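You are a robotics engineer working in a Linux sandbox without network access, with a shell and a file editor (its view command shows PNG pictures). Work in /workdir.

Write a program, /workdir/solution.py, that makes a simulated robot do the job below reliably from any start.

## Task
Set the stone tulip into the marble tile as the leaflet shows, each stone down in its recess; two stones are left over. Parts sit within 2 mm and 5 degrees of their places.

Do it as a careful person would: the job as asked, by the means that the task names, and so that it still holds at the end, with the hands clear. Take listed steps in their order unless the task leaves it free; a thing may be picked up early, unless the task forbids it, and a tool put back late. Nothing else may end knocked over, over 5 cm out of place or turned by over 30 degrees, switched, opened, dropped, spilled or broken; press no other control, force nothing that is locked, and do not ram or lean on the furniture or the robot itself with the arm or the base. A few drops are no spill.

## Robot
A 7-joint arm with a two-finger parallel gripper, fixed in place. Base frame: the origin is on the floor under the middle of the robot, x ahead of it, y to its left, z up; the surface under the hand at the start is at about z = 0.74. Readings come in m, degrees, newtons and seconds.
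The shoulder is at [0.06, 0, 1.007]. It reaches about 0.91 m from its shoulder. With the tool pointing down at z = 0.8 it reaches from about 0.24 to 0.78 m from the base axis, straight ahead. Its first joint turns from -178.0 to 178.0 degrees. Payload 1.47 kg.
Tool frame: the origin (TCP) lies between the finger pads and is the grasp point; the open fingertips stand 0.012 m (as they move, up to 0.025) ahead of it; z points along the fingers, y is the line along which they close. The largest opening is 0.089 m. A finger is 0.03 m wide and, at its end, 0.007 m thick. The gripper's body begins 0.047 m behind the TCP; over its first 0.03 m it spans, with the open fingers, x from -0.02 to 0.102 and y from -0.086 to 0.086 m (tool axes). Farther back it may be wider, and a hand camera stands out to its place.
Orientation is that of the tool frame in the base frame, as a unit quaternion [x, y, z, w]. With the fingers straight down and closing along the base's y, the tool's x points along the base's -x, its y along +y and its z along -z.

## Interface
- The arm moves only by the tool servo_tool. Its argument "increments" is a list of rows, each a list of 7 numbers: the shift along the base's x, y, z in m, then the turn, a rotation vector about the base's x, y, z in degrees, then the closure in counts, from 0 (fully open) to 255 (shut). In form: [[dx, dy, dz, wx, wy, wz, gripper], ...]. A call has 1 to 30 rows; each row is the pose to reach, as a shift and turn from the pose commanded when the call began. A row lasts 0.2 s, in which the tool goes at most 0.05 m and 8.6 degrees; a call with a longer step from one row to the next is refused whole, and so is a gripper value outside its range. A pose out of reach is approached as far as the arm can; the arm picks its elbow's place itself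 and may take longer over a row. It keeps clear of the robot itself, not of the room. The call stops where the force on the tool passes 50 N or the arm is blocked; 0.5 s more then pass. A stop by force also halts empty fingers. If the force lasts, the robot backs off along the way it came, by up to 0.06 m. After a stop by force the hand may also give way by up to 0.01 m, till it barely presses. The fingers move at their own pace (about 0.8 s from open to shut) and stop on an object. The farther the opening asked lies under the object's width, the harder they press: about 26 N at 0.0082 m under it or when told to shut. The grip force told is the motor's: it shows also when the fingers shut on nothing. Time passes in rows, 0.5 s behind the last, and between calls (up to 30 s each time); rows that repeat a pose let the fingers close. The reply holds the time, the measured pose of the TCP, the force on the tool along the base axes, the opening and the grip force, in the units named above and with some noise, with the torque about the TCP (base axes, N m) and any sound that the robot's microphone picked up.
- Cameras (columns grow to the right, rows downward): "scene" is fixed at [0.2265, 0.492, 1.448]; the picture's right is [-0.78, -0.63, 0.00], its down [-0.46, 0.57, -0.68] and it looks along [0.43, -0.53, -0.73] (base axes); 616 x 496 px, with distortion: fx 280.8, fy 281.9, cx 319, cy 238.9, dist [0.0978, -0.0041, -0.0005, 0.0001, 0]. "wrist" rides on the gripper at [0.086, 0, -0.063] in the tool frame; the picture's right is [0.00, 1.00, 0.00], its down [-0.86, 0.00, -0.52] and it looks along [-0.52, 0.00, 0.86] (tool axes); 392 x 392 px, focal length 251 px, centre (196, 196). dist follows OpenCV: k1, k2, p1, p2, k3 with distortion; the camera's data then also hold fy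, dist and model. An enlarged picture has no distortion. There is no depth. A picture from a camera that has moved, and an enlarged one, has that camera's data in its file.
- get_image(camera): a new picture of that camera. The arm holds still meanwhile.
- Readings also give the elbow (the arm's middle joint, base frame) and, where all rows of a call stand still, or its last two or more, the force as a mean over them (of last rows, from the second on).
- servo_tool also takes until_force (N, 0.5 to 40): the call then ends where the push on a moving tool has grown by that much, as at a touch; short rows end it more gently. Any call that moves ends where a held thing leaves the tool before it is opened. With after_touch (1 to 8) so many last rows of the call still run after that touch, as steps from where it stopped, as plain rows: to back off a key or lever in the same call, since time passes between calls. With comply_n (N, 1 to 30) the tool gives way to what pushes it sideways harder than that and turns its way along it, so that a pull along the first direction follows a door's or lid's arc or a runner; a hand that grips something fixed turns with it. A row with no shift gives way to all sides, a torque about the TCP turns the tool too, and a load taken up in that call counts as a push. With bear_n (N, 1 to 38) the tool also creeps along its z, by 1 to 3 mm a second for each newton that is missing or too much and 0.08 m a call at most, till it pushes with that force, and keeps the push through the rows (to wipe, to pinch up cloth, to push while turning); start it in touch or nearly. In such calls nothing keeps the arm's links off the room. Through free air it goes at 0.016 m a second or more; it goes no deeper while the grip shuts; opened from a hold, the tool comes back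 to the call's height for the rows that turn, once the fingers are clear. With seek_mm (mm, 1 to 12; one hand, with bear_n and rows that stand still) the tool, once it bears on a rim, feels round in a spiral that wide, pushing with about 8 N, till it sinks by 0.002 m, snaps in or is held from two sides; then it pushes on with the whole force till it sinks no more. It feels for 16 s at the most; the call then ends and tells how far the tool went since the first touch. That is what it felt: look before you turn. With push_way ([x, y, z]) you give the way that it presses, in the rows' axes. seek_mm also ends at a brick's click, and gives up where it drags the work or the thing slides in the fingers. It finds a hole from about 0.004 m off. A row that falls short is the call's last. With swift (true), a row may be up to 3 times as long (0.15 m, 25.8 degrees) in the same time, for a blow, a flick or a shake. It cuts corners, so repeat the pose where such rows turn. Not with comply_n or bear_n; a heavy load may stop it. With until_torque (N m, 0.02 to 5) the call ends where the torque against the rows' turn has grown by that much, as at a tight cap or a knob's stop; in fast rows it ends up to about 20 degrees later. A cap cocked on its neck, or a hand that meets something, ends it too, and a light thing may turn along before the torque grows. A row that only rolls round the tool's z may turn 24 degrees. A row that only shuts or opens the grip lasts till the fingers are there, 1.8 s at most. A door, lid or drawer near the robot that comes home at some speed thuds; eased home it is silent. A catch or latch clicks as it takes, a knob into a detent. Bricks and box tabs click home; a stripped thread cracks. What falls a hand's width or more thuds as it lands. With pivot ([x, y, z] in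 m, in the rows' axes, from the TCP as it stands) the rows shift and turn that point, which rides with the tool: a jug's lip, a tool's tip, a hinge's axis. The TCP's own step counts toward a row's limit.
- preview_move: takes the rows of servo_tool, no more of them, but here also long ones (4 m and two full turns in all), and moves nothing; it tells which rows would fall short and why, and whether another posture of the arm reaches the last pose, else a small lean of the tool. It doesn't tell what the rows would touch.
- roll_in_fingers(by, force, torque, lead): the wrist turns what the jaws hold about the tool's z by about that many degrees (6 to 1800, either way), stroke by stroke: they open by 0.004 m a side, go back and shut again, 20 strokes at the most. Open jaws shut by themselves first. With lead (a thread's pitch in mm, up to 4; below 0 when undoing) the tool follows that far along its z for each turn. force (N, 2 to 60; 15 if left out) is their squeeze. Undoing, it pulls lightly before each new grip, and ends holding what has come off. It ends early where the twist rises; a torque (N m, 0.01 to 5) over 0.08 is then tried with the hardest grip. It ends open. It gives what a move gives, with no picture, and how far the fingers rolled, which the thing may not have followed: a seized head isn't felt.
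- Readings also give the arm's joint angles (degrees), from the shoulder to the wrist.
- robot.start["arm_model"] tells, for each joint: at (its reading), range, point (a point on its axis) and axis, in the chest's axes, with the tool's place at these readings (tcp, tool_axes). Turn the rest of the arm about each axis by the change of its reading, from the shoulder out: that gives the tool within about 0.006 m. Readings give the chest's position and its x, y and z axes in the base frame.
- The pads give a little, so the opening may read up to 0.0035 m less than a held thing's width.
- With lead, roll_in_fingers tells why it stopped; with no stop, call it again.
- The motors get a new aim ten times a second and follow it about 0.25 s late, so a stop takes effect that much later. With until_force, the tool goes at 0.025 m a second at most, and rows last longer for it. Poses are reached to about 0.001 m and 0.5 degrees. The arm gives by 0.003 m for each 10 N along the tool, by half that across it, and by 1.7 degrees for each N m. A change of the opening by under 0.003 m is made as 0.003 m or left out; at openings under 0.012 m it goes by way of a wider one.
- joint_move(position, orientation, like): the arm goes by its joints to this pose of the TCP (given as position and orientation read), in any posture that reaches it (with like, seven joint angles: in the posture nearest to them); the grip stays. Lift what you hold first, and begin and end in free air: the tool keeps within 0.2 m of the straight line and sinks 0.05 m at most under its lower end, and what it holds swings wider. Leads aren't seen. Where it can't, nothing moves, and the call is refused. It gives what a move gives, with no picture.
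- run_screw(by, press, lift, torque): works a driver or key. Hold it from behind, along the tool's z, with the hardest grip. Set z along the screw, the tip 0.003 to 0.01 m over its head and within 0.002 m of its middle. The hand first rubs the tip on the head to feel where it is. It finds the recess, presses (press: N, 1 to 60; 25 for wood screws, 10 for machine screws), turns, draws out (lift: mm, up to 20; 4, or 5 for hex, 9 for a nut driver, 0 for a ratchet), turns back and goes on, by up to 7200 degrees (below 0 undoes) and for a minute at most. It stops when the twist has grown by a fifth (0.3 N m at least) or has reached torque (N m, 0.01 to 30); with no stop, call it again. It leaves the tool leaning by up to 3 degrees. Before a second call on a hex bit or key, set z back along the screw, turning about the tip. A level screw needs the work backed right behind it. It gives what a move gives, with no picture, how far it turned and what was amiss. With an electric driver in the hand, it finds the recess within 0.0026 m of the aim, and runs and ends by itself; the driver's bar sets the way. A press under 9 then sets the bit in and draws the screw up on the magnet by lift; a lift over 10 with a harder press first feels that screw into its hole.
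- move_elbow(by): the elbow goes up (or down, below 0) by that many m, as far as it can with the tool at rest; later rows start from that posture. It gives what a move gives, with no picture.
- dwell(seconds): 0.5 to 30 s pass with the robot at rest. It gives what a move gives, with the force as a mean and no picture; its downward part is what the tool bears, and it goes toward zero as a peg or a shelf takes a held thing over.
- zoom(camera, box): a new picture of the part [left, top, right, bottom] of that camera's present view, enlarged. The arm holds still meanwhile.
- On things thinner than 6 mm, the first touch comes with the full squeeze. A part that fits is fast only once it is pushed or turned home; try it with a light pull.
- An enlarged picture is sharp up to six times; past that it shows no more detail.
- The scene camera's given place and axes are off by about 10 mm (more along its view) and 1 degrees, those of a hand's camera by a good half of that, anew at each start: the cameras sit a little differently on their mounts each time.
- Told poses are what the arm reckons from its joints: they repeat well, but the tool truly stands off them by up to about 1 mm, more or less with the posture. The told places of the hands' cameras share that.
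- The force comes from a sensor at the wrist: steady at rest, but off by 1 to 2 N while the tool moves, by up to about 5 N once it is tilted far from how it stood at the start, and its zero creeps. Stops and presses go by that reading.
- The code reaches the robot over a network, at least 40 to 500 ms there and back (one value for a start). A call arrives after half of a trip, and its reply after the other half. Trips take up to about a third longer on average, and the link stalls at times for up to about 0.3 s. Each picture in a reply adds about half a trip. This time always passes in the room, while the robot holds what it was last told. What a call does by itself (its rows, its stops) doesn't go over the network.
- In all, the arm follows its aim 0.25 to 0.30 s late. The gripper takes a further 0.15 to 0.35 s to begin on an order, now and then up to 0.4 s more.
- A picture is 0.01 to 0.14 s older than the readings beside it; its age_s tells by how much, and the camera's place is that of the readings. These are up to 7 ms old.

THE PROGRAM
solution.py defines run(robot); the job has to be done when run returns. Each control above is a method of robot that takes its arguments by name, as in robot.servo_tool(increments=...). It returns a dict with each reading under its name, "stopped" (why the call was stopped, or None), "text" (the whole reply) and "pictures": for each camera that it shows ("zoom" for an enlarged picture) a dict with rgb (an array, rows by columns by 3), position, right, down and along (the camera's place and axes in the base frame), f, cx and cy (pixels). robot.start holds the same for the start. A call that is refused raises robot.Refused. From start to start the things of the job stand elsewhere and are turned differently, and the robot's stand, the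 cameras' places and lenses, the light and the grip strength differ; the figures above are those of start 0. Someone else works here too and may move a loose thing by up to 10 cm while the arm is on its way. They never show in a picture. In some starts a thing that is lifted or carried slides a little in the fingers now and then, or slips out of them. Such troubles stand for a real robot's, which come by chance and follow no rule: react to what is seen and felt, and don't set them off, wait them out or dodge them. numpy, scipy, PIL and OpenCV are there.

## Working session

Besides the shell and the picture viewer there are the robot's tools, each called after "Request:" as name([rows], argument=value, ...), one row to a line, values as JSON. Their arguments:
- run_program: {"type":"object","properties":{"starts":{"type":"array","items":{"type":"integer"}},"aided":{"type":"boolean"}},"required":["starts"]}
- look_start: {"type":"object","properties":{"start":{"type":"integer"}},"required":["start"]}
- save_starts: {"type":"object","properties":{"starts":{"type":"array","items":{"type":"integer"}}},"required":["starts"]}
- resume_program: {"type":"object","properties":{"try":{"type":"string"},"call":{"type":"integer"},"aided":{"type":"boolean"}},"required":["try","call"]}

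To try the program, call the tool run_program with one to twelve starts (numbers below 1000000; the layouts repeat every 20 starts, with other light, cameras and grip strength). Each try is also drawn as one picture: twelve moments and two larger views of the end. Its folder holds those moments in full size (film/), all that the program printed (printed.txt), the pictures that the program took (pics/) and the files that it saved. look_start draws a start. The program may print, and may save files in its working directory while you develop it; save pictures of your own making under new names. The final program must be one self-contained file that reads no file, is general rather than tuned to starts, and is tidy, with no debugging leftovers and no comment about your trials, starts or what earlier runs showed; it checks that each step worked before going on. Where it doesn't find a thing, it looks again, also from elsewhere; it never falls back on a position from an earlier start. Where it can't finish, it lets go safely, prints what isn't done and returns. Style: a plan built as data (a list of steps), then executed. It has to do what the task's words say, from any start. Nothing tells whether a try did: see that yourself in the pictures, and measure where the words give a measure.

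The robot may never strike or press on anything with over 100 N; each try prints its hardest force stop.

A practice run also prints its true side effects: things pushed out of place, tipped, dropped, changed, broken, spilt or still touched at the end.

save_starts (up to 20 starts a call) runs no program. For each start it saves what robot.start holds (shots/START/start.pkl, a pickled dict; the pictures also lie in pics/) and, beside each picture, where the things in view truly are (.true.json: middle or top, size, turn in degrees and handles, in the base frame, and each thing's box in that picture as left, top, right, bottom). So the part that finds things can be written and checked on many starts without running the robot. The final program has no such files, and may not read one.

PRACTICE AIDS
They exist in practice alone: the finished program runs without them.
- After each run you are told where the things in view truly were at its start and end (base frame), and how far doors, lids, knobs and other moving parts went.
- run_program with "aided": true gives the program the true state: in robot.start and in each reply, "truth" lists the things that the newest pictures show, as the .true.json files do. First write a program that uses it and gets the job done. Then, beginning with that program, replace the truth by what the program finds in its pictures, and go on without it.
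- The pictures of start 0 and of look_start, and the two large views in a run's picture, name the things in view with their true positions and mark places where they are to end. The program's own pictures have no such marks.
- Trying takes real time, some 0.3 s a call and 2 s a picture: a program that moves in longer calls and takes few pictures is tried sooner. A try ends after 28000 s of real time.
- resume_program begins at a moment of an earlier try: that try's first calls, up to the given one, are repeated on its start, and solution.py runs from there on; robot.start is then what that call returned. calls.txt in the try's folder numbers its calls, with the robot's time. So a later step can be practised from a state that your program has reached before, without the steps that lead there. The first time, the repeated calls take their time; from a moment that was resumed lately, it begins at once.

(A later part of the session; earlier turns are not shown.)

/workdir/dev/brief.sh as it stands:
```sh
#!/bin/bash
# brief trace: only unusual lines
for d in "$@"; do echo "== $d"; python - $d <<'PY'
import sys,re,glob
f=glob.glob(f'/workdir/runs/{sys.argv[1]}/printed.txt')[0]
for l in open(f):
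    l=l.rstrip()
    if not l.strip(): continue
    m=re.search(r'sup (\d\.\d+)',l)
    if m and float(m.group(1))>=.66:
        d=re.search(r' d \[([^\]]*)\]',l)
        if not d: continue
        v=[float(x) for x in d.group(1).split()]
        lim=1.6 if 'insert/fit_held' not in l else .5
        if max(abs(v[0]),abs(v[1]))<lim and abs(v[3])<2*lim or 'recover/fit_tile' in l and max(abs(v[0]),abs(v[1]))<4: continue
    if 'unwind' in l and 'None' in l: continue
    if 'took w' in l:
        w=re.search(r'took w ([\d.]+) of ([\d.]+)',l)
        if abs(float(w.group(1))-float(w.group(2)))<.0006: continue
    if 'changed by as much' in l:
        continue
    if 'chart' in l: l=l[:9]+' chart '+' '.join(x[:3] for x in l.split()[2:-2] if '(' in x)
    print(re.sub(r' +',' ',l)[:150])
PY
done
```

```bash
cd /workdir && sed -n 1,310p src/5_job.py
```

```text
# ---------------------------------------------------------------- choosing grips

CARRY_HEIGHT = 40 * MM      # of a carried stone over the table
JAW_ROOM = 5 * MM           # between each open jaw and the stone
EMPTY_JAWS = 8 * MM         # jaws that close further than this hold nothing
IN_THE_MOUTH = 3.6 * MM     # a stone this near its seat is between the bevels of its recess
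ON_THE_BOTTOM = 1.2 * MM
NUDGES = ((-0.2, 0), (-0.7, 0), (0.8, 0), (0, 0.6), (0, -0.6), (-1.2, 0), (1.2, 0))     # ahead and aside, in mm
FAIR_FIT, GOOD_FIT, SURE_FIT = 0.45, 0.55, 0.62
SAME_FACE = 0.45            # the likeness of two pictures of one face
LAYING_PITCHES = range(-25, 51, 5)
FETCHING_STANCES = [(0, 10)] + [(pitch, short) for pitch in (0, 10, *range(20, 56, 5)) for short in (0, 5)]


@dataclass
class Grip:
    hand: np.ndarray        # the hand's pose in the stone's frame
    width: float            # of the stone between the jaws
    pitch: float

    @property
    def opening(self):
        return self.width + 2 * JAW_ROOM


def make_grip(kind, stone, place, heading, pitch, tip_height):
    """Fingers beside `place`, their lowest corner at `tip_height`, both in the frame that holds `stone`."""
    spans = (apply(stone, prism(kind))[:, :2] - place) @ frame(yaw=heading)[:2, 1]
    drop, tilt = fingertip_drop(np.ptp(spans)), frame(pitch=pitch)
    corner = apply(tilt, [-FINGER_HALF_WIDTH, 0, -drop])
    contact = apply(tilt, [-FINGER_HALF_WIDTH * min(1, pitch / 30), 0, -drop])
    shift = frame(-contact[0], (spans.max() + spans.min()) / 2, tip_height - corner[2])
    return Grip(inv(stone) @ frame(*place, 0, heading) @ shift @ tilt, np.ptp(spans), pitch)


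def setting_grips(kind):
    """Upright or nearly upright grips on a stone's upper half, with which it can be set."""
    return [make_grip(kind, frame(), np.array([x, y]) * MM, heading + flip, pitch, RECESS_DEPTH + 0.8 * MM)
            for x, y, heading in kind.grips for flip in (0, 180) for pitch in (0, 4, 8, 12, 16)]


def laying_pitch(held, preferred):
    """The hand's pitch at which a held stone comes nearest to lying flat, top up."""
    return min([preferred, *LAYING_PITCHES], key=lambda pitch: round(slant(frame(pitch=pitch) @ held) / 4))


def fetching_grips(kind, stone):
    """Grips at any heading and lean that can bring a stone to a better place and attitude, the best first."""
    foot = apply(stone, prism(kind))[:, 2].min()
    middle = apply(stone, [0, 0, STONE_HEIGHT / 2])
    lines = [(15, stone[:3, 1], middle), (50, stone[:3, 2], middle)]
    if slant(stone) < 135:
        lines += [(0, stone[:3, :3] @ frame(yaw=heading)[:3, 1], apply(stone, [x * MM, y * MM, STONE_HEIGHT / 2]))
                  for x, y, heading in kind.grips]
    options = []
    for heading in range(0, 360, 5):
        ahead, across = frame(yaw=heading)[:3, :2].T
        askew, place = min((handicap + np.degrees(np.arccos(min(1, abs(line @ across)))), tuple(place))
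                           for handicap, line, place in lines)
        for pitch, short in FETCHING_STANCES:
            held = inv(frame(yaw=heading, pitch=pitch)) @ stone
            unrighted = max(slant(frame(pitch=laying_pitch(held, pitch)) @ held) - 35, 0)
            options += [(askew + pitch / 2 + 3 * unrighted + 2 * (short + lift),
                         (place - short * MM * ahead)[:2], heading, pitch, foot + lift * MM) for lift in (2, 5, 8)]
    for _, *option in sorted(options, key=lambda option: option[0]):
        yield make_grip(kind, stone, *option)


def equal_turns(kind):
    return [frame(yaw=yaw) for yaw in np.arange(0, 360, kind.symmetry)]


def facing(stone, direction):
    """The same stone, with that face taken for its top which looks more in this direction."""
    return stone if stone[:3, 2] @ direction >= 0 else stone @ frame(z=STONE_HEIGHT, pitch=180)


# ---------------------------------------------------------------- the job

class Inlay:
    """Carries out the plan, checking each step and starting it over after a setback."""

    def __init__(self, robot):
        self.arm = Arm(robot)
        self.table = Table()
        self.kind = None        # of the stone in the jaws
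        self.held = None        # its pose in the hand's frame
        self.surveys = 0
        self.top_faces = {kind: [] for kind in KINDS}       # their mottling, before any of the kind fell
        self.turns_left = {}    # for the kinds of which a stone fell: how often to try turning one over

    # -- getting about

    def can_stand(self, relief, pose, width, room=JAW_ROOM, rise=0.05):
        """Whether the hand can come straight down to this pose and close its jaws to `width`."""
        return (self.arm.reaches(pose) and self.arm.reaches(raised(pose, rise))
                and self.table.is_clear(relief, pose, hand_probes(width + 2 * room, fingertip_drop(width))))

    def probes(self):
        """Points on the hand and on what it holds."""
        hand = hand_probes(self.arm.opening, fingertip_drop(self.arm.opening))
        return hand if self.held is None else np.vstack([hand, apply(self.held, prism(self.kind))])

    def headroom(self):
        return apply(self.arm.aim, self.probes())[:, 2].min() - self.table.height

    def perch(self):
        """Draw back high over the table, as far as the arm's present posture lets it."""
        arm = self.arm
        bearing = np.clip(arm.bearing(arm.aim[:3, 3]), -10, 45)
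        for goal in (raised(arm.aim, max(0.08 - self.headroom(), 0.01)),
                     frame(*arm.polar(0.52, bearing), self.table.height + 0.26, bearing)):
            with suppress(Setback):
                arm.glide(goal, 0.12, tries=5)
        if self.headroom() < 0.07:
            raise Setback("the hand can't get clear of the table")

    def get_ready(self):
        """From high over the table, take the posture for work; by way of a straight wrist if wound up."""
        arm, height = self.arm, self.table.height
        bearing = np.clip(arm.bearing(arm.aim[:3, 3]), 0, 40)
        if arm.is_wound_up():
            arm.unwind(frame(*arm.polar(0.45, bearing), height + 0.33, bearing, 48))
        arm.unwind(frame(*arm.polar(0.55, bearing), height + 0.19, bearing))

    def travel(self, goal):
        """Rise clear of everything, go over to the goal, and turn nearer in where that is needed."""
        arm, table = self.arm, self.table
        if arm.is_wound_up():
            self.perch()
            self.get_ready()
        speed = 0.2 if self.held is None else 0.12
        if self.headroom() < CARRY_HEIGHT - 3 * MM:
            arm.glide(raised(arm.aim, CARRY_HEIGHT - self.headroom()), speed / 2)
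        relief, probes = table.relief(), self.probes()

        def drawn_in(pose):
            place = arm.polar(np.clip(arm.distance(pose[:3, 3]), 0.42, 0.58), arm.bearing(pose[:3, 3]))
            return frame(*place - pose[:2, 3]) @ pose

        def is_open(route):
            legs = [arm.course(*ends) for ends in zip([arm.aim] + route, route)]
            poses = [frame(*start + (end - start) * share) for start, end in legs
                     for share in np.linspace(0.1, 0.9, 17)]
            return all(arm.reaches(pose) and table.is_clear(relief, pose, probes) for pose in poses)

        routes = [[goal], [drawn_in(goal), goal], [drawn_in(arm.aim), goal],
                  [drawn_in(arm.aim), drawn_in(goal), goal]]
        over_all = [raised(pose, 0.03) for pose in routes[-1]] + [goal]
        for pose in next((route for route in routes if is_open(route)), over_all):
            arm.glide(pose, speed)

    def visit(self, target, distance, twists, count):
        """Go to up to `count` places from which the camera sees the target aslant, with little glare."""
        relief = self.table.relief()
        poses = []
        for twist in twists:
            heading = self.arm.bearing(target) + twist
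            for pitch, aslant in ((0, 28), (50, -22)):
                pose = frame(yaw=heading, pitch=pitch)
                camera = apply(frame(*target, heading, -aslant), [0, 0, distance])
                pose[:3, 3] = camera - apply(pose, self.arm.mount[:3, 3])
                if self.can_stand(relief, pose, FULL_OPENING, 0, 0):
                    poses.append(pose)
                    break
        for pose in poses[:count]:
            self.travel(pose)
            self.arm.set_jaws(FULL_OPENING)
            yield pose

    def close_ups(self, target, size):
        """Up to three enlarged pictures of a stone, from other sides after each survey."""
        twists = np.add((0, 90, -90, 45, -45), (-20, 0, 20)[self.surveys % 3])
        for _ in self.visit(target, 0.2, twists, 3):
            yield self.arm.look(target, size)

    # -- getting to know the table

    def survey(self):
        """Take pictures of the whole table, from other places each time, and spot the tile in them."""
        arm, table = self.arm, self.table
        shift = (0, -12, 5, -6)[self.surveys % 4]
        rows = [((0.45, 0.33, 48), (-18, 7, 32, 57)),
                ((0.57, 0.30, 24) if self.surveys % 3 < 2 else (0.42, 0.28, 15), (45, 20, -5, -30))]
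        self.surveys += 1
        arm.set_jaws(FULL_OPENING)
        views = []
        for (distance, height, pitch), bearings in rows:
            for bearing in np.add(bearings, shift):
                arm.unwind(frame(*arm.polar(distance, bearing), table.height + height, bearing, pitch))
                views.append(arm.look())
        self.get_ready()
        match = best_fit(spot_tile(view, table.height + TILE_HEIGHT) for view in views)
        if match.support < 0.45:
            raise Setback("the tile was not found")
        table.tile = match.pose
        table.chart(views)
        return views

    def locate_tile(self, view, reach=4 * MM):
        table = self.table
        hidden = [] if self.held is None else [apply(view.hand @ self.held, prism(self.kind))]
        spread = (reach / MM / 2, reach / MM / 2, 0.05, reach / MM / 6, 0.02, 0.02)
        fit = fit_edges([view.sight(hidden)], tile_edges(table.empty), table.tile, spread, reach, bright_inside=True)
        if fit.support < GOOD_FIT:
            raise Setback("the tile is not where it was")
        x, y, _, yaw = numbers(fit.pose)[:4]
        table.tile = frame(x, y, table.height + TILE_HEIGHT, yaw)

    def circle_tile(self):
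        """Look at the tile from all round; gives the views that show it well, and its pose in each."""
        arm, table = self.arm, self.table
        views, tiles = [], []
        relief, middle = table.relief(), table.tile[:3, 3]
        for twist, pitch in ((0, 25), (-70, 0), (-135, 10), (0, 0), (70, 15), (135, 0)):
            pose = frame(yaw=arm.bearing(middle) + twist, pitch=pitch)
            pose[:3, 3] = middle - apply(pose @ arm.mount, [0, -0.02, 0.26])
            if self.can_stand(relief, pose, FULL_OPENING, 0, 0):
                self.travel(pose)
                view = arm.look()
                fit = measure_tile(view, middle[2])
                if fit.support > SURE_FIT:
                    views.append(view)
                    tiles.append(fit.pose)
        if len(views) < 3:
            raise Setback("the tile can't be seen from enough sides")
        return views, tiles

    def touch_tile(self):
        """The height of the tile's top, felt with the fingertips."""
        arm = self.arm
        arm.set_jaws(0.01)
        touch = raised(self.table.tile @ frame(y=3 * MM), fingertip_drop(0.01))
        touch = min((touch @ frame(yaw=yaw) for yaw in (0, 180)), key=lambda pose: abs(arm.twist(pose)))
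        self.travel(raised(touch, 0.025))
        arm.glide(raised(touch, 0.01), 0.05)
        if arm.feel(raised(touch, -0.01), 3, MM) or abs(arm.pose[2, 3] - touch[2, 3]) > 5 * MM:
            raise Setback("the fingers did not meet the tile where it was seen")
        return arm.pose[2, 3] - fingertip_drop(arm.opening)

    def calibrate(self):
        """Find how the camera truly sits, from views all round the tile and one touch on it."""
        arm, table = self.arm, self.table
        views, tiles = self.circle_tile()
        _, table.tile, misfit = calibrated_mount(views, tiles, None)
        if misfit > 3 * MM:
            raise Setback("the views of the tile disagree")
        arm.mount, table.tile, _ = calibrated_mount(views, tiles, self.touch_tile())
        table.height = table.tile[2, 3] - TILE_HEIGHT

    def prepare(self):
        views = self.survey()
        self.calibrate()
        for view in views:
            view.mount = self.arm.mount
        self.table.chart(views)

    # -- finding stones

    def lies_flat(self, stone):
        return slant(stone) < 3 and abs(stone[2, 3] - self.table.height) < 2 * MM

    def examine(self, patch):
        """The exact pose of the stone behind a patch, or None if no such stone is there."""
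        table, kind = self.table, patch.kind
        target = np.r_[patch.middle, patch.top - STONE_HEIGHT / 2]
        views, outlines = [], []
        for view in self.close_ups(target, 0.11):
            outline = silhouette(view, kind, target, table)
            if outline is None:
                break
            views.append(view)
            outlines.append(outline)
            for middle in (centroid(view.on_plane(outline, target[2])[:, :2]), patch.middle):
                if not table.on_tile(target):
                    fit = search_lying_stone(view, kind, middle, table.height)
                    if fit.support > SURE_FIT and shows_colour(view, kind, fit.pose):
                        self.learn_face(view, kind, fit.pose)
                        return fit.pose
        if len(views) > 1:
            fit = search_any_attitude(views, outlines, kind)
            if fit.support > GOOD_FIT and any(shows_colour(view, kind, fit.pose) for view in views):
                stone = facing(fit.pose, UP)
                return frame(*stone[:2, 3], table.height, numbers(stone)[3]) if self.lies_flat(stone) else stone
        return None

    def find(self, step):
        """The pose of a stone for this step; one that has fallen on the tile comes first."""
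        table = self.table
        seat = step.seat(table.tile)[:2, 3]
        patches = [patch for patch in table.patches
                   if patch.kind is step.kind and self.arm.distance(patch.middle) < 0.92]
        patches.sort(key=lambda patch: (not table.on_tile([*patch.middle, patch.top]), patch.doubt > 0,
                                        max(patch.doubt, 1.3), norm(patch.middle - seat)))
        for patch in patches[:3]:
            stone = self.examine(patch)
            if stone is not None:
                table.forget(patch.middle)
                table.note(step.kind, stone)
                return stone
        raise Setback(f"no {step.kind.name} stone was found")

    def learn_face(self, view, kind, stone):
        if kind not in self.turns_left:
            self.top_faces[kind].append(mottling(view, kind, stone))

    def is_upside_down(self, kind, stone):
        """Whether a stone that may have fallen shows, from all sides, a face not seen before."""
        if not (self.turns_left.get(kind) and self.lies_flat(stone)):
```

```bash
cd /workdir && sed -n 310,590p src/5_job.py
```

```text
        if not (self.turns_left.get(kind) and self.lies_flat(stone)):
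            return False
        likenesses = []
        for view in self.close_ups(middle_of(kind, stone), 0.08):
            face = mottling(view, kind, fit_lying_stone(view, kind, stone).pose)
            likenesses += [likeness(kind, face, known) for known in self.top_faces[kind]]
            if max(likenesses, default=1) > SAME_FACE:
                return False
        return bool(likenesses)

    # -- taking and putting down stones

    def plan_setting(self, step, stone):
        """The best grip that both takes this stone and sets it, and the turn to set it in; or None."""
        if not self.lies_flat(stone):
            return None
        relief = self.table.relief(without=middle_of(step.kind, stone))
        seat = step.seat(self.table.tile)
        options = []
        for grip in setting_grips(step.kind):
            if not self.can_stand(relief, stone @ grip.hand, grip.width):
                continue
            taking = self.arm.twist(stone @ grip.hand)
            for turn in equal_turns(step.kind):
                hand = seat @ turn @ grip.hand
                if self.can_stand(relief, hand, grip.width, 3 * MM, 0.03):
                    setting = self.arm.twist(hand)
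                    effort = (abs(taking) + abs(setting) + abs(taking - setting) + grip.width / MM) / 100
                    options.append((grip.pitch + effort + 20 * (self.arm.stretch(hand) < CRAMPED), grip, turn))
        return min(options, key=lambda option: option[0])[1:] if options else None

    def take(self, kind, stone, grip):
        """Look at the stone once more from just above, and close the jaws on it."""
        arm = self.arm
        arm.set_jaws(grip.opening + 0.02)
        self.travel(raised(stone @ grip.hand, 0.045))
        view = arm.look(middle_of(kind, stone), 0.08)
        if self.lies_flat(stone):
            fit = fit_lying_stone(view, kind, stone)
            self.learn_face(view, kind, fit.pose)
        else:
            fit = fit_edges([view.sight()], stone_contour(kind), stone, (0.5, 0.5, 0.5, 1, 1, 1), 3 * MM)
        if fit.support < FAIR_FIT:
            raise Setback(f"the {kind.name} stone is not where it was")
        arm.set_jaws(grip.opening)
        if not arm.feel(frame(*numbers(fit.pose @ grip.hand)[:4], grip.pitch), 4, 3 * MM):
            raise Setback("the fingers met something on the way down")
        arm.set_jaws(0)
        if not EMPTY_JAWS < arm.opening < grip.width + 3 * MM:
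            raise Setback(f"the jaws closed to {arm.opening / MM:.0f} mm, not on the {kind.name} stone")
        self.table.forget(middle_of(kind, stone))
        self.kind, self.held = kind, inv(arm.pose) @ fit.pose

    def measure_held(self):
        """Measure how the stone sits in the jaws; gives how far that is from what was thought.

        Its height and tilt in the jaws are known from the table that it was taken off.
        """
        view = self.arm.look(middle_of(self.kind, self.arm.pose @ self.held), 0.07)
        fit = fit_edges([(view, view.open_pixels())], stone_edges(self.kind, jaws=self.held[1, :3]),
                        view.hand @ self.held, (2, 2, 0.1, 4, 0.1, 0.1), 5 * MM, starts=80)
        if fit.support < GOOD_FIT:
            raise Setback(f"the {self.kind.name} stone sits askew in the jaws")
        before, self.held = self.held, inv(view.hand) @ fit.pose
        return norm(apply(self.held, prism(self.kind)) - apply(before, prism(self.kind)), axis=1).max()

    def check_held(self):
        if self.arm.opening < EMPTY_JAWS or "left the tool" in (self.arm.reading["stopped"] or ""):
            raise Setback(f"the {self.kind.name} stone slipped out of the jaws")

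    def let_go(self):
        self.arm.set_jaws(self.arm.opening + 7 * MM)
        self.held = None

    def put_down(self, step):
        """Lay the held stone on bare table, as flat as may be, and where it can be taken for setting."""
        arm, table = self.arm, self.table
        relief = table.relief()
        pitch = laying_pitch(self.held, numbers(arm.aim)[4])
        lowest = apply(frame(pitch=pitch), self.probes())[:, 2].min()
        options = []
        for spot in table.free_spots(arm.aim[:3, 3], arm)[:40:4]:
            for twist in (np.clip(arm.twist(arm.aim), -100, 100), 0, 30, -30, 60, -60, 90, -90):
                pose = frame(0, 0, table.height - lowest, arm.bearing(spot) + twist, pitch)
                pose[:2, 3] = spot - middle_of(self.kind, pose @ self.held)[:2]
                if self.can_stand(relief, raised(pose, 3 * MM), arm.opening):
                    options.append(pose)
        if not options:
            raise Setback("there is no free room on the table")
        pose = next((pose for pose in options if self.plan_setting(step, pose @ self.held)), options[0])
        self.travel(raised(pose, CARRY_HEIGHT))
        arm.feel(raised(pose, -0.012), 4, 2.5 * MM)
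        self.check_held()
        stone = arm.pose @ self.held
        table.note(self.kind, stone)
        self.let_go()
        return stone

    def fetch(self, step, stone):
        """Bring a stone that lies too far out, hemmed in or tipped to a better place; gives its pose there."""
        relief = self.table.relief(without=middle_of(step.kind, stone))
        grip = next((grip for grip in fetching_grips(step.kind, stone)
                     if self.can_stand(relief, stone @ grip.hand, grip.width)), None)
        if grip is None:
            raise Setback(f"the {step.kind.name} stone can't be reached")
        self.take(step.kind, stone, grip)
        was_swung_round = self.lies_flat(facing(stone, UP)) and self.arm.opening < grip.width - 8 * MM
        if not was_swung_round:
            return self.put_down(step)
        self.let_go()
        self.table.note(step.kind, stone)
        return stone

    def turn_over(self, step, stone):
        """Stand a stone that lies upside down on its edge, and from there lay it down top up."""
        self.turns_left[step.kind] -= 1
        top = self.fetch(step, facing(stone, -UP))[:3, 2]
        stone = self.find(step)
        if not self.lies_flat(stone):
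            self.fetch(step, facing(stone, top))

    # -- setting stones

    def aim_at_recess(self, step, turn):
        """Carry the stone over its recess; gives the pose of the hand at which it will be down."""
        hover = CARRY_HEIGHT - TILE_HEIGHT + RECESS_DEPTH
        self.travel(raised(step.seat(self.table.tile) @ turn @ inv(self.held), hover))
        self.check_held()
        self.locate_tile(self.arm.look())
        if self.measure_held() > 0.9 * MM:
            raise Setback(f"the {self.kind.name} stone has slid in the jaws")
        return step.seat(self.table.tile) @ turn @ inv(self.held)

    def probe(self, goal):
        """Lower the held stone until it bears on something; gives how far above the goal that is."""
        arm = self.arm
        arm.glide(raised(goal, max(arm.aim[2, 3] - goal[2, 3], RECESS_DEPTH + 4 * MM)), 0.05)
        arm.feel(raised(goal, -8 * MM), 8, MM)
        self.check_held()
        gap = arm.pose[2, 3] - goal[2, 3]
        if gap > RECESS_DEPTH + 3 * MM:
            raise Setback(f"something lies in the way of the {self.kind.name} stone")
        return gap

    def insert(self, step, goal):
        """Feel the stone into its recess, going on from wherever it sank deepest, and let go."""
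        heading, least = frame(yaw=numbers(goal)[3]), np.inf
        for nudge in NUDGES:
            aim = frame(*apply(heading, [*nudge, 0]) * MM) @ goal
            gap = self.probe(aim)
            if gap < ON_THE_BOTTOM:
                self.let_go()
                return
            if gap < least - 0.3 * MM:
                goal, least = aim, gap
        if self.probe(goal) > IN_THE_MOUTH:
            raise Setback(f"the {step.name} does not go into its recess")
        self.let_go()
        self.press_home(step)

    def press_home(self, step):
        """Press on a stone that was let go in the mouth of its recess, and feel that it is down."""
        arm = self.arm
        arm.glide(raised(arm.aim, 0.02), 0.08)
        arm.set_jaws(0.01)
        top = step.seat(self.table.tile)[2, 3] + STONE_HEIGHT - self.table.height
        arm.feel(raised(arm.aim, top - self.headroom() - 10 * MM), 8, MM)
        if self.headroom() > top + 1.5 * MM:
            raise Setback(f"the {step.name} stands proud of its recess")

    def shows_down(self, view, step):
        """Whether the picture has the edges of a stone's top where they are when it is down."""
        seat = step.seat(self.table.tile)
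        fit = fit_edges([view.sight()], stone_edges(step.kind, sunk=True), seat,
                        (1.5, 1.5, 0.05, 2, 0.05, 0.05), 4 * MM)
        off = numbers(inv(seat) @ fit.pose)
        return fit.support > FAIR_FIT and norm(off[:2]) < 1.7 * MM and (abs(off[3]) < 4 or step.kind is ROUND)

    def look_at_seat(self, step):
        return self.arm.look(middle_of(step.kind, step.seat(self.table.tile)), 0.08)

    def pick_out(self, step):
        """Find a stone for this step and see that it lies ready; gives it with its grip and turn."""
        for _ in range(8):
            stone = self.find(step)
            if self.is_upside_down(step.kind, stone):
                self.turn_over(step, stone)
            elif plan := self.plan_setting(step, stone):
                return stone, *plan
            else:
                self.fetch(step, stone)
        raise Setback(f"no grip serves to set the {step.name}")

    def set_stone(self, step):
        if step in self.table.filled:
            return
        stone, grip, turn = self.pick_out(step)
        self.take(step.kind, stone, grip)
        self.measure_held()
        self.insert(step, self.aim_at_recess(step, turn))
        self.arm.glide(raised(self.arm.aim, 0.04), 0.08)
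        self.arm.set_jaws(grip.opening + 0.01)
        view = self.look_at_seat(step)
        if not (self.shows_down(view, step) and shows_colour(view, step.kind, step.seat(self.table.tile))):
            raise Setback(f"the {step.name} is not seen down in its recess")
        self.table.filled.append(step)

    def inspect(self):
        """Look at the tile from two sides, and count as done the steps whose stones are down in both."""
        table = self.table
        down, coloured, views = PLAN, set(), []
        for twists in ((80, 50, 110, 20), (-80, -50, -110, -20)):
            if next(self.visit(table.tile[:3, 3], 0.27, twists, 1), None) is None:
                raise Setback("the tile can't be seen from both sides")
            views.append(self.arm.look())
            self.locate_tile(views[-1], 9 * MM)
            view = self.arm.look(table.tile[:3, 3], 0.26)
            coloured |= {step for step in PLAN if shows_colour(view, step.kind, step.seat(table.tile))}
            down = [step for step in down if self.shows_down(view, step)
                    or (step in coloured or step in table.filled) and self.shows_down(self.look_at_seat(step), step)]
        table.filled = [step for step in down if step in coloured]
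        return views

    # -- the whole

    def clear_hand(self):
        """Lay down what the jaws still hold, and draw back."""
        arm = self.arm
        arm.follow([arm.aim] * 3)
        if self.held is not None:
            self.turns_left[self.kind] = 2
        if self.held is not None and arm.opening > EMPTY_JAWS:
            try:
                self.put_down(next(step for step in self.table.empty if step.kind is self.kind))
            except Setback:
                arm.feel(raised(arm.aim, -self.headroom() - 5 * MM), 4, 3 * MM)
        self.let_go()
        self.perch()

    def recover(self):
        """After a setback: find out afresh where everything is and which steps are done."""
        self.clear_hand()
        self.table.chart(self.survey() + self.inspect())

    def persist(self, action, remedy, attempts=8):
        for attempt in range(attempts):
            try:
                if attempt:
                    remedy()
                action()
                return True
            except (Setback, self.arm.robot.Refused) as setback:
                print(f"Setback: {setback}.")
        return False

    def work(self):
        """Go through the plan; again, if the final inspection finds a stone out of its recess."""
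        for _ in range(3):
            actions = [partial(self.set_stone, step) for step in PLAN] + [self.inspect]
            if not all(self.persist(action, self.recover) for action in actions):
                return False
            if not self.table.empty:
                return True
            self.persist(self.recover, self.clear_hand)
        return False

    def run(self):
        if self.persist(self.prepare, self.clear_hand) and self.work():
            print("All ten stones are down in their recesses.")
            return
        with suppress(Setback, self.arm.robot.Refused):
            self.clear_hand()
        print(f"Not done: {', '.join(step.name for step in self.table.empty) or 'the final inspection'}.")


def run(robot):
    Inlay(robot).run()
```

```bash
cd /workdir && grep -B6 -A3 "fell short" runs/015_start5[05]/printed.txt | cut -c1-220; cat dev/debug.py; cat dev/odd.sh
```

```text
runs/015_start50/printed.txt-[ 108.4]  took w 0.0361 of 0.0363 grip [  11.33    0.12  -15.25 -179.47  -54.98 -180.  ] pitch 55 r 0.596 q [-10.0, 49.4, 51.9, 119.7, -170.8, 23.6, 128.2]
runs/015_start50/printed.txt-[ 108.4]  PERCH [-10.0, 49.4, 51.9, 119.7, -170.8, 23.6, 128.2]
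runs/015_start50/printed.txt-[ 117.9]   unwind [161.1, 25.6, -143.1, 126.9, -127.1, -36.4, 127.9] None
runs/015_start50/printed.txt-[ 120.9]   unwind [53.6, 66.1, -63.0, 35.7, -125.2, -94.8, 162.3] None
runs/015_start50/printed.txt-[ 122.3]   stop SHORT err [ 74.7 -62.3 101.2] F [-0.2, 0.0, -0.8] w 0.0361 [47.8, 68.0, -45.7, 24.8, -138.5, -95.8, 168.6]
runs/015_start50/printed.txt-[ 123.5]   stop SHORT err [ 69.7 -59.3  96.7] F [0.4, -0.2, -0.6] w 0.0361 [49.2, 67.4, -45.0, 27.2, -139.6, -95.0, 167.7]
runs/015_start50/printed.txt:Setback: the arm fell short of its goal.
runs/015_start50/printed.txt-[ 124.9]  PERCH [49.2, 67.5, -45.0, 27.2, -139.6, -95.1, 167.7]
runs/015_start50/printed.txt-[ 131.8]   unwind [161.8, 25.1, -143.2, 126.3, -128.7, -36.1, 129.7] None
runs/015_start50/printed.txt-[ 134.8]   unwind [53.4, 66.3, -62.6, 35.1, -125.7, -95.0, 162.8] None
--
runs/015_start50/printed.txt-[1875.1]  took w 0.022 of 0.0222 grip [  11.88    0.1   -15.61 -179.4   -55.02 -179.93] pitch 55 r 0.602 q [-26.7, 68.1, 61.1, 114.0, -160.7, 14.3, 91.4]
runs/015_start50/printed.txt-[1875.1]  PERCH [-26.7, 68.1, 61.1, 114.0, -160.7, 14.3, 91.4]
runs/015_start50/printed.txt-[1884.4]   unwind [162.0, 25.5, -143.5, 126.8, -128.0, -35.8, 128.9] None
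runs/015_start50/printed.txt-[1887.6]   unwind [54.2, 65.7, -62.8, 36.9, -125.8, -94.2, 161.5] None
runs/015_start50/printed.txt-[1888.8]   stop SHORT err [-30.3 -65.6 116.8] F [-0.3, -0.2, -0.6] w 0.022 [49.0, 67.5, -54.1, 27.3, -131.4, -95.7, 166.1]
runs/015_start50/printed.txt-[1890.0]   stop SHORT err [-30.2 -65.6 115.4] F [-0.2, -0.1, -0.3] w 0.022 [49.4, 67.2, -53.9, 28.4, -131.8, -95.2, 165.2]
runs/015_start50/printed.txt:Setback: the arm fell short of its goal.
runs/015_start50/printed.txt-[1891.4]  PERCH [49.4, 67.2, -53.9, 28.4, -131.8, -95.2, 165.2]
runs/015_start50/printed.txt-[1897.3]   stop SHORT err [ 18.1  14.2 -23.9] F [0.1, 0.0, 0.1] w 0.022 [122.1, 2.1, -84.5, 103.2, -175.6, -44.4, 175.6]
runs/015_start50/printed.txt-[1899.1]   unwind [165.8, 24.0, -145.7, 126.0, -131.4, -34.7, 132.0] None
--
runs/015_start55/printed.txt-[ 692.1]  PERCH [-42.9, 52.1, 45.1, 106.5, -166.9, 19.2, 128.5]
runs/015_start55/printed.txt-[ 700.2]   stop SHORT err [ 23.3   0.3 -23. ] F [-1.0, 0.9, -0.8] w 0.0519 [79.1, 2.5, -79.1, 102.7, -174.2, -44.9, 174.2]
runs/015_start55/printed.txt-[ 702.9]   unwind [112.9, 30.4, -136.8, 128.6, -117.3, -42.0, 120.1] None
runs/015_start55/printed.txt-[ 705.9]   unwind [17.8, 66.7, -66.6, 37.1, -122.1, -95.2, 160.8] None
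runs/015_start55/printed.txt-[ 707.4]   stop SHORT err [ -11.1 -218.9  117.2] F [0.5, -0.3, -0.4] w 0.0519 [12.6, 67.8, -52.4, 26.4, -133.0, -95.7, 166.7]
runs/015_start55/printed.txt-[ 708.8]   stop SHORT err [ -12.2 -209.5  113.2] F [0.5, -0.1, -0.1] w 0.0519 [12.7, 68.4, -49.8, 24.8, -135.1, -95.8, 166.3]
runs/015_start55/printed.txt:Setback: the arm fell short of its goal.
runs/015_start55/printed.txt-[ 710.2]  PERCH [13.8, 67.4, -49.9, 27.6, -135.4, -94.9, 165.4]
runs/015_start55/printed.txt-[ 717.0]   stop SHORT err [ 22.3   2.5 -21.2] F [-0.8, 1.0, -1.4] w 0.0519 [97.5, 3.2, -95.6, 103.4, -173.8, -44.2, 174.6]
runs/015_start55/printed.txt-[ 719.4]   unwind [136.8, 21.7, -149.1, 124.7, -137.5, -32.9, 137.5] None
--
runs/015_start55/printed.txt-[1674.1]  took w 0.022 of 0.0228 grip [ 11.86  -0.51 -15.6  177.53 -55.03 180.  ] pitch 55 r 0.560 q [-76.7, 70.1, 58.5, 112.6, -154.0, -2.2, 71.4]
runs/015_start55/printed.txt-[1674.1]  PERCH [-76.7, 70.1, 58.5, 112.6, -154.0, -2.2, 71.4]
runs/015_start55/printed.txt-[1684.3]   unwind [124.2, 24.4, -144.8, 126.2, -130.2, -35.2, 130.9] None
runs/015_start55/printed.txt-[1687.5]   unwind [12.2, 66.4, -60.3, 33.1, -127.1, -95.1, 163.7] None
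runs/015_start55/printed.txt-[1688.7]   stop SHORT err [ -6.5  17.2 115.4] F [-1.4, 0.5, -0.4] w 0.022 [8.4, 67.7, -52.7, 26.6, -132.7, -95.8, 166.0]
runs/015_start55/printed.txt-[1689.9]   stop SHORT err [ -8.1  17.1 111.3] F [-0.9, 0.2, -0.3] w 0.022 [8.1, 68.0, -51.2, 26.4, -134.0, -95.9, 165.8]
runs/015_start55/printed.txt:Setback: the arm fell short of its goal.
runs/015_start55/printed.txt-[1691.4]  PERCH [8.1, 68.0, -51.2, 26.4, -134.0, -95.9, 165.7]
runs/015_start55/printed.txt-[1697.5]   stop SHORT err [ 22.7  -1.4 -23.2] F [-2.4, 2.1, -1.0] w 0.022 [79.2, 1.9, -81.6, 103.0, -175.9, -44.5, 175.8]
runs/015_start55/printed.txt-[1699.3]   unwind [130.6, 22.2, -148.6, 125.0, -136.0, -33.2, 136.3] None


# ======== development tracing (not part of the final program) ========
import pickle as _pk, time as _tm, traceback as _tb
np.set_printoptions(precision=2, suppress=True, linewidth=200)
_LOG = []; _S = {}
def _sh(T): return (numbers(T) * [1e3, 1e3, 1e3, 1, 1, 1]).round(2)
def _p(*a): print(f"[{_S['job'].arm.reading['t']:6.1f}]", *a)
def _wrap(owner, name, after=None, before=None):
    f = getattr(owner, name) if not isinstance(owner, dict) else owner[name]
    def g(*a, **k):
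        if before: before(*a, **k)
        r = f(*a, **k)
        if after: after(r, *a, **k)
        return r
    if isinstance(owner, dict): owner[name] = g
    else: setattr(owner, name, g)
def _look(v, arm, *a, **k):
    j = _S['job']; v.n = len(_LOG)
    _LOG.append(dict(jpg=cv2.imencode('.png', v.rgb.astype(np.uint8))[1], f=v.focal, c=v.centre, hand=v.hand, mount=v.mount, opening=v.opening,
                     who=[{'look_at_seat': 'close_up', 'circle_tile': 'calibrate'}.get(x.name, x.name) for x in _tb.extract_stack() if x.name != 'close_ups'][-3], held=j.held, kind=j.kind and j.kind.name, tile=j.table.tile, t=arm.reading['t'],
                     filled=[s.name for s in j.table.filled], height=j.table.height, fits=[]))
_wrap(Arm, 'look', _look)
class _Spy:
    def __init__(s, r): s._r = r
    def __getattr__(s, n):
        f = getattr(s._r, n)
        if n not in ('zoom', 'get_image'): return f
        def g(**k):
            r = f(**k); _S['truth'] = r.get('truth'); return r
        return g
def _fit(r, sights, model, guess, *a, **k):
    who = [x.name for x in _tb.extract_stack()]
    search = 'search_lying_stone' in who or 'search_any_attitude' in who
    for v, _ in sights:
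        pts = v.project(apply(r.pose, model(apply(inv(r.pose), v.camera[:3, 3]))[0]))
        _LOG[v.n]['fits'].append(dict(pose=r.pose, guess=guess, support=r.support, pts=pts.astype(np.float32), patch=search))
    if not search and 'calibrate' not in who:
        w = [x for x in who if x in ('take', 'aim_at_recess', 'inspect', 'recover', 'shows_down', 'measure_held', 'locate_tile')]; w = [x.replace('aim_at_recess', 'insert').replace('locate_tile', 'fit_tile') for x in w]
        if 'inspect' in w and 'shows_down' in w and (_S.get('step') is not None and _S['step'].name not in _LOG[v.n]['filled'] or r.support > .6 and norm(_sh(inv(guess) @ r.pose)[:2]) < 0.9): return
        _p(f' pic{v.n}', '/'.join(w), 'd', _sh(inv(guess) @ r.pose), 'sup %.2f' % r.support, ('held %s' % _sh(inv(v.hand) @ r.pose)) if 'measure_held' in w else '')
_wrap(globals(), 'fit_edges', _fit)
_wrap(globals(), 'search_lying_stone', lambda r, v, k, *a: _p(f' pic{v.n} lying', k.name, _sh(r.pose), 'sup %.2f' % r.support))
_wrap(globals(), 'search_any_attitude', lambda r, v, o, k: _p(f' pic{v[0].n} ATTITUDE', k.name, _sh(r.pose), 'SUP %.2f' % r.support))
_wrap(globals(), 'calibrated_mount', lambda r, v, t, h: _p('calib', len(v), _sh(inv(v[0].mount) @ r[0]), _sh(r[1]), 'misfit %.2f' % (r[2] * 1e3), h))
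def _follow(ok, arm, poses, **k):
    r = arm.reading
    if not ok: _p('  stop', (r['stopped'] or 'SHORT')[:70], 'err', ((arm.pose - poses[-1])[:3, 3] * 1e3).round(1), 'F', r['ft_force'], 'w', r['width'], '' if 'until_force' in k else r['joint angles'])
    if 'sound' in r['text'] or 'heard' in r['text']: _p('  SOUND', [l for l in r['text'].split('\n') if 'sound' in l or 'heard' in l])
_wrap(Arm, 'follow', _follow)
_wrap(Arm, 'unwind', lambda r, arm, *a: _p('  unwind', arm.reading['joint angles'], arm.reading['stopped']))
_wrap(Table, 'chart', lambda r, t, v: _p('chart', ' '.join(f"{p.kind.name[:3]}({p.middle[0]:.3f},{p.middle[1]:.3f};{p.doubt:.1f})" for p in t.patches), 'leaflet', t.leaflet.max()))
_wrap(Inlay, 'set_stone', before=lambda j, s: _p('STEP', s.name))
_wrap(Inlay, 'take', lambda r, j, k, st, g, **kw: _p(' took w', j.arm.opening, 'of %.4f' % g.width, 'grip', _sh(g.hand), 'pitch %.0f' % g.pitch, 'r %.3f' % j.arm.distance(st[:3, 3]), 'q', j.arm.reading['joint angles']))
_wrap(Inlay, 'take', before=lambda j, k, st, g: g.pitch + slant(st) > 20 and _p(' GRIP w %.0f pitch %d twist %.0f z %.1f' % (g.width * 1e3, g.pitch, j.arm.twist(st @ g.hand), (apply(st @ g.hand, [-FINGER_HALF_WIDTH, 0, -fingertip_drop(g.width)])[2] - j.table.height) * 1e3)))
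_wrap(Inlay, 'fetch', before=lambda j, s, st: _p(' FETCH r %.3f' % j.arm.distance(st[:3, 3])))
_wrap(Inlay, 'perch', before=lambda j: _p(' PERCH', j.arm.reading['joint angles']))
_wrap(Inlay, 'press_home', before=lambda j, s: _p(' PRESS_HOME'))
_wrap(Inlay, 'inspect', lambda r, j: _p(' inspected', len(j.table.filled), [s.name for s in j.table.empty][:3]))
_wrap(Inlay, 'put_down', lambda r, j, s: _p(' PUT DOWN', _sh(j.arm.pose)))
_wrap(Inlay, 'shows_down', before=lambda j, v, s: _S.update(step=s))
def _true(j, kind, pose):
    T = [t for t in (_S.get('truth') or []) if kind.name in t['name'] and norm(np.array(t['centre'][:2]) - pose[:2, 3]) < .02]
    return [t['tilt'] for t in T]
_wrap(globals(), 'likeness', lambda r, k, a, b: _S.setdefault('like', []).append(round(float(r), 2)))
_wrap(Inlay, 'is_upside_down', lambda r, j, k, st: _S.get('like') and _p(' FACE', k.name, 'UPSIDE DOWN' if r else 'ok', _S.pop('like'), 'true tilt', _true(j, k, st)))
_wrap(Inlay, 'turn_over', before=lambda j, s, st: _p(' TURN_OVER', s.name))
_run = run
def run(robot):
    job = _S['job'] = Inlay(_Spy(robot))
    try:
        job.run()
    finally:
        _pk.dump(_LOG, open('log.pkl', 'wb'))
        if job.table.tile is not None: print('TILE', _sh(job.table.tile), 'pictures', len(_LOG), 'cpu %.0f' % _tm.process_time())
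        print('.\n' * 0 + ' ' * 2600)
#!/bin/bash
cd /workdir
dev/brief.sh "$@" | grep -v "STEP\|calib\|chart\|PUT DOWN\|FETCH\|TILE\|inspected 10\|inspect/\|PRESS_HOME\|PERCH\|Setback: the move was stopped in row.*held\|insert/fit_tile.*sup 0.[6-9]\|take d.*sup 0.[6-9]" | sed 's/stop stopped in row [0-9]*: the held thing left the tool; the commanded pose is/SLIP/' | cut -c1-130
```

```bash
cd /workdir && grep -n "" runs/015_start50/printed.txt | sed -n 1,75p | cut -c1-190
```

```text
1:[   3.2]   unwind [-17.8, -34.0, -0.2, 153.3, 0.0, 13.0, -0.2] None
2:[   5.0]   unwind [6.4, -34.2, 0.6, 153.5, 0.2, 12.5, -0.1] None
3:[   7.0]   unwind [31.3, -34.1, 0.8, 153.5, 0.3, 12.5, -0.1] None
4:[   9.0]   unwind [56.6, -34.2, 0.5, 153.5, 0.7, 12.6, -0.4] None
5:[  11.3]   unwind [48.1, 0.4, -3.1, 113.0, -0.1, 42.4, 0.2] None
6:[  13.3]   unwind [33.9, 0.3, -14.1, 113.3, 0.0, 42.3, 0.0] None
7:[  16.2]   unwind [19.7, 0.5, -24.8, 112.9, 0.8, 42.8, -0.7] None
8:[  18.6]   unwind [5.7, 0.6, -35.7, 112.8, 0.5, 43.0, -0.4] None
9:[  21.4]   unwind [-0.3, 17.0, 0.1, 101.3, 0.1, 61.8, -0.2] None
10:[  21.4] chart red(0.566,-0.071;0.0) tea(0.454,0.497;0.1) gre(0.634,0.078;0.1) blu(0.465,0.433;0.2) gre(0.612,0.532;0.2) tea(0.814,0.058;0.2) ora(0.573,-0.180;0.2) ora(0.702,0.317;0.2) pu
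11:[  58.0] calib 6 [-0.07 -5.57 -1.09  0.61  0.22 -0.26] [ 533.07  232.5   758.06 -179.17   -0.      0.  ] misfit 0.88 None
12:[  75.2]   stop stopped in row 12: the force on the tool changed by as much as was ask err [ 0.2 -0.6 10.6] F [-0.1, -0.2, 0.0] w 0.0099 
13:[  75.2] calib 6 [-0.07 -5.35 -1.59  0.61  0.22 -0.25] [ 533.05  232.48  758.6  -179.17   -0.      0.  ] misfit 0.87 0.75864
14:[  75.2] chart red(0.571,-0.069;0.1) tea(0.456,0.501;0.1) gre(0.637,0.081;0.1) blu(0.465,0.436;0.2) gre(0.615,0.534;0.2) tea(0.819,0.058;0.2) ora(0.578,-0.181;0.2) ora(0.707,0.319;0.2) pu
15:[  75.2] STEP vase
16:[  83.1]  pic14 lying blue vase [467.44 435.32 740.25  55.53   0.02  -0.  ] sup 0.83
17:[  90.1]  pic15  d [-0.41  0.12 -0.35 -0.11  0.01 -0.04] sup 0.88 
18:[  90.1] CHAOS flip vase
19:[  90.1]  TURN_OVER vase
20:[  90.1]  FETCH r 0.596
21:[  90.1]  GRIP w 36 pitch 55 twist 8 z 1.6
22:[  99.5]  pic16 take d [-0.15  0.14 -0.43  0.03  0.08 -0.04] sup 0.87 
23:[ 108.4]  took w 0.0361 of 0.0363 grip [  11.33    0.12  -15.25 -179.47  -54.98 -180.  ] pitch 55 r 0.596 q [-10.0, 49.4, 51.9, 119.7, -170.8, 23.6, 128.2]
24:[ 108.4]  PERCH [-10.0, 49.4, 51.9, 119.7, -170.8, 23.6, 128.2]
25:[ 117.9]   unwind [161.1, 25.6, -143.1, 126.9, -127.1, -36.4, 127.9] None
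26:[ 120.9]   unwind [53.6, 66.1, -63.0, 35.7, -125.2, -94.8, 162.3] None
27:[ 122.3]   stop SHORT err [ 74.7 -62.3 101.2] F [-0.2, 0.0, -0.8] w 0.0361 [47.8, 68.0, -45.7, 24.8, -138.5, -95.8, 168.6]
28:[ 123.5]   stop SHORT err [ 69.7 -59.3  96.7] F [0.4, -0.2, -0.6] w 0.0361 [49.2, 67.4, -45.0, 27.2, -139.6, -95.0, 167.7]
29:Setback: the arm fell short of its goal.
30:[ 124.9]  PERCH [49.2, 67.5, -45.0, 27.2, -139.6, -95.1, 167.7]
31:[ 131.8]   unwind [161.8, 25.1, -143.2, 126.3, -128.7, -36.1, 129.7] None
32:[ 134.8]   unwind [53.4, 66.3, -62.6, 35.1, -125.7, -95.0, 162.8] None
33:[ 136.2]   stop SHORT err [ 72.  -60.8 100.4] F [0.2, -0.3, -0.9] w 0.0361 [48.7, 67.8, -47.2, 26.0, -137.7, -95.7, 168.7]
34:[ 137.5]   stop SHORT err [ 65.9 -57.3  93.7] F [0.2, 0.3, -1.0] w 0.0361 [51.5, 66.0, -46.5, 32.0, -139.3, -93.4, 166.9]
35:[ 144.2]   stop stopped in row 30: the force on the tool changed by as much as was ask err [-0.6  0.3  5.6] F [-0.6, -0.4, 0.1] w 0.0361 
36:[ 146.4]  PERCH [56.2, 67.9, -40.6, 51.7, -141.6, -74.1, 162.0]
37:[ 158.3]   unwind [-29.4, -34.1, -0.8, 153.4, -1.3, 12.7, 0.8] None
38:[ 160.3]   unwind [-5.6, -34.3, 0.7, 153.6, 0.5, 12.4, 0.0] None
39:[ 162.4]   unwind [18.9, -34.1, 1.4, 153.3, 2.5, 12.8, -1.7] None
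40:[ 164.3]   unwind [44.1, -34.2, 1.2, 153.4, 0.7, 12.9, -0.4] None
41:[ 166.4]   unwind [36.5, 0.6, -3.5, 112.6, 0.1, 42.9, -0.1] None
42:[ 169.0]   unwind [22.6, 0.5, -14.5, 112.7, 0.3, 43.0, -0.4] None
43:[ 171.3]   unwind [8.7, 0.2, -25.7, 113.3, 0.4, 42.3, -0.2] None
44:[ 174.4]   unwind [-4.9, 0.5, -37.2, 113.1, 0.4, 42.4, -0.4] None
45:[ 177.3]   unwind [0.4, 16.8, -0.6, 101.6, 0.1, 61.4, -0.1] None
46:[ 177.3] chart red(0.571,-0.069;0.1) gre(0.636,0.082;0.1) gre(0.616,0.535;0.1) tea(0.818,0.059;0.1) tea(0.458,0.500;0.2) blu(0.446,0.355;0.4) ora(0.704,0.320;0.4) pur(0.567,0.090;0.5) yel
47:[ 184.6]  pic25 recover/inspect/fit_tile d [ 0.53 -0.82  0.01  0.76 -0.    0.  ] sup 0.85 
48:[ 193.6]  pic27 recover/inspect/fit_tile d [ 0.18 -0.07 -0.01  0.08 -0.    0.  ] sup 0.86 
49:[ 193.6]  inspected 0 ['vase', 'left leaf', 'right leaf']
50:[ 193.6] chart red(0.571,-0.069;0.1) blu(0.446,0.354;0.1) gre(0.636,0.082;0.1) gre(0.616,0.535;0.1) tea(0.818,0.059;0.1) tea(0.458,0.500;0.2) ora(0.704,0.320;0.4) pur(0.567,0.090;0.5) yel
51:[ 193.6] STEP vase
52:[ 200.2]  pic29 lying blue vase [446.19 352.83 740.08  58.01   0.02   0.01] sup 0.76
53:[ 202.2]  pic30  d [-0.12  0.02  0.04 -0.05  0.01 -0.01] sup 0.87 
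54:[ 202.2]  FACE blue vase ok [0.59, 0.72] true tilt [0]
55:[ 202.2]  FETCH r 0.523
56:[ 202.2]  GRIP w 37 pitch 35 twist 18 z 7.5
57:[ 207.8]  pic31 take d [-0.21  0.24  0.3  -0.08 -0.02  0.01] sup 0.90 
58:[ 216.3]  took w 0.0361 of 0.0370 grip [-1.63  0.02 36.48  2.   34.98 -0.01] pitch 35 r 0.523 q [-2.1, 31.0, 44.2, 141.6, 17.3, -17.9, -46.2]
59:[ 218.6]   stop stopped in row 7: the held thing left the tool; the commanded pose is  err [ 0.4 -0.3  0.2] F [0.2, -0.1, -0.3] w 0.0 [-7.7, 23.1, 50.1, 142.8, 17.4, -11.3, -43.1]
60:Setback: the move was stopped in row 7: the held thing left the tool; the commanded pose is now the measured one.
61:[ 222.2]  PERCH [-7.7, 23.1, 50.1, 142.8, 17.4, -11.3, -43.1]
62:[ 232.3]   unwind [-13.1, -34.1, 0.2, 153.3, 1.2, 12.9, -1.0] None
63:[ 235.0]   unwind [12.0, -34.2, 0.0, 153.3, 0.4, 13.1, -0.5] None
64:[ 236.8]   unwind [36.4, -34.3, 0.7, 153.6, 0.2, 12.5, -0.1] None
65:[ 238.6]   unwind [61.6, -34.3, 0.5, 153.3, 0.0, 13.1, 0.2] None
66:[ 241.5]   unwind [48.8, -22.4, 1.0, 134.8, 0.6, 52.6, -0.6] None
67:[ 243.4]   unwind [24.4, -22.6, 0.4, 135.0, 0.4, 52.4, -0.5] None
68:[ 245.3]   unwind [0.1, -22.5, -0.2, 134.9, 0.3, 52.7, -0.3] None
69:[ 247.8]   unwind [-25.3, -22.3, 0.4, 134.7, 0.0, 52.9, 0.0] None
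70:[ 249.9]   unwind [-0.3, 17.2, 0.4, 101.1, 0.0, 61.8, 0.2] None
71:[ 249.9] chart blu(0.449,0.355;0.0) gre(0.637,0.081;0.1) red(0.570,-0.066;0.1) gre(0.614,0.534;0.2) tea(0.454,0.500;0.2) tea(0.817,0.059;0.3) ora(0.704,0.319;0.4) pur(0.566,0.091;0.5) yel
72:[ 257.1]  pic40 recover/inspect/fit_tile d [-0.05 -0.53  0.    0.77 -0.    0.  ] sup 0.86 
73:[ 266.1]  pic42 recover/inspect/fit_tile d [ 0.13 -0.13 -0.01  0.05 -0.   -0.  ] sup 0.85 
74:[ 266.1]  inspected 0 ['vase', 'left leaf', 'right leaf']
75:[ 266.1] chart blu(0.449,0.355;0.0) gre(0.637,0.081;0.1) red(0.570,-0.066;0.1) gre(0.614,0.534;0.2) tea(0.454,0.500;0.2) tea(0.817,0.059;0.3) ora(0.704,0.319;0.4) pur(0.566,0.091;0.5) yel
```

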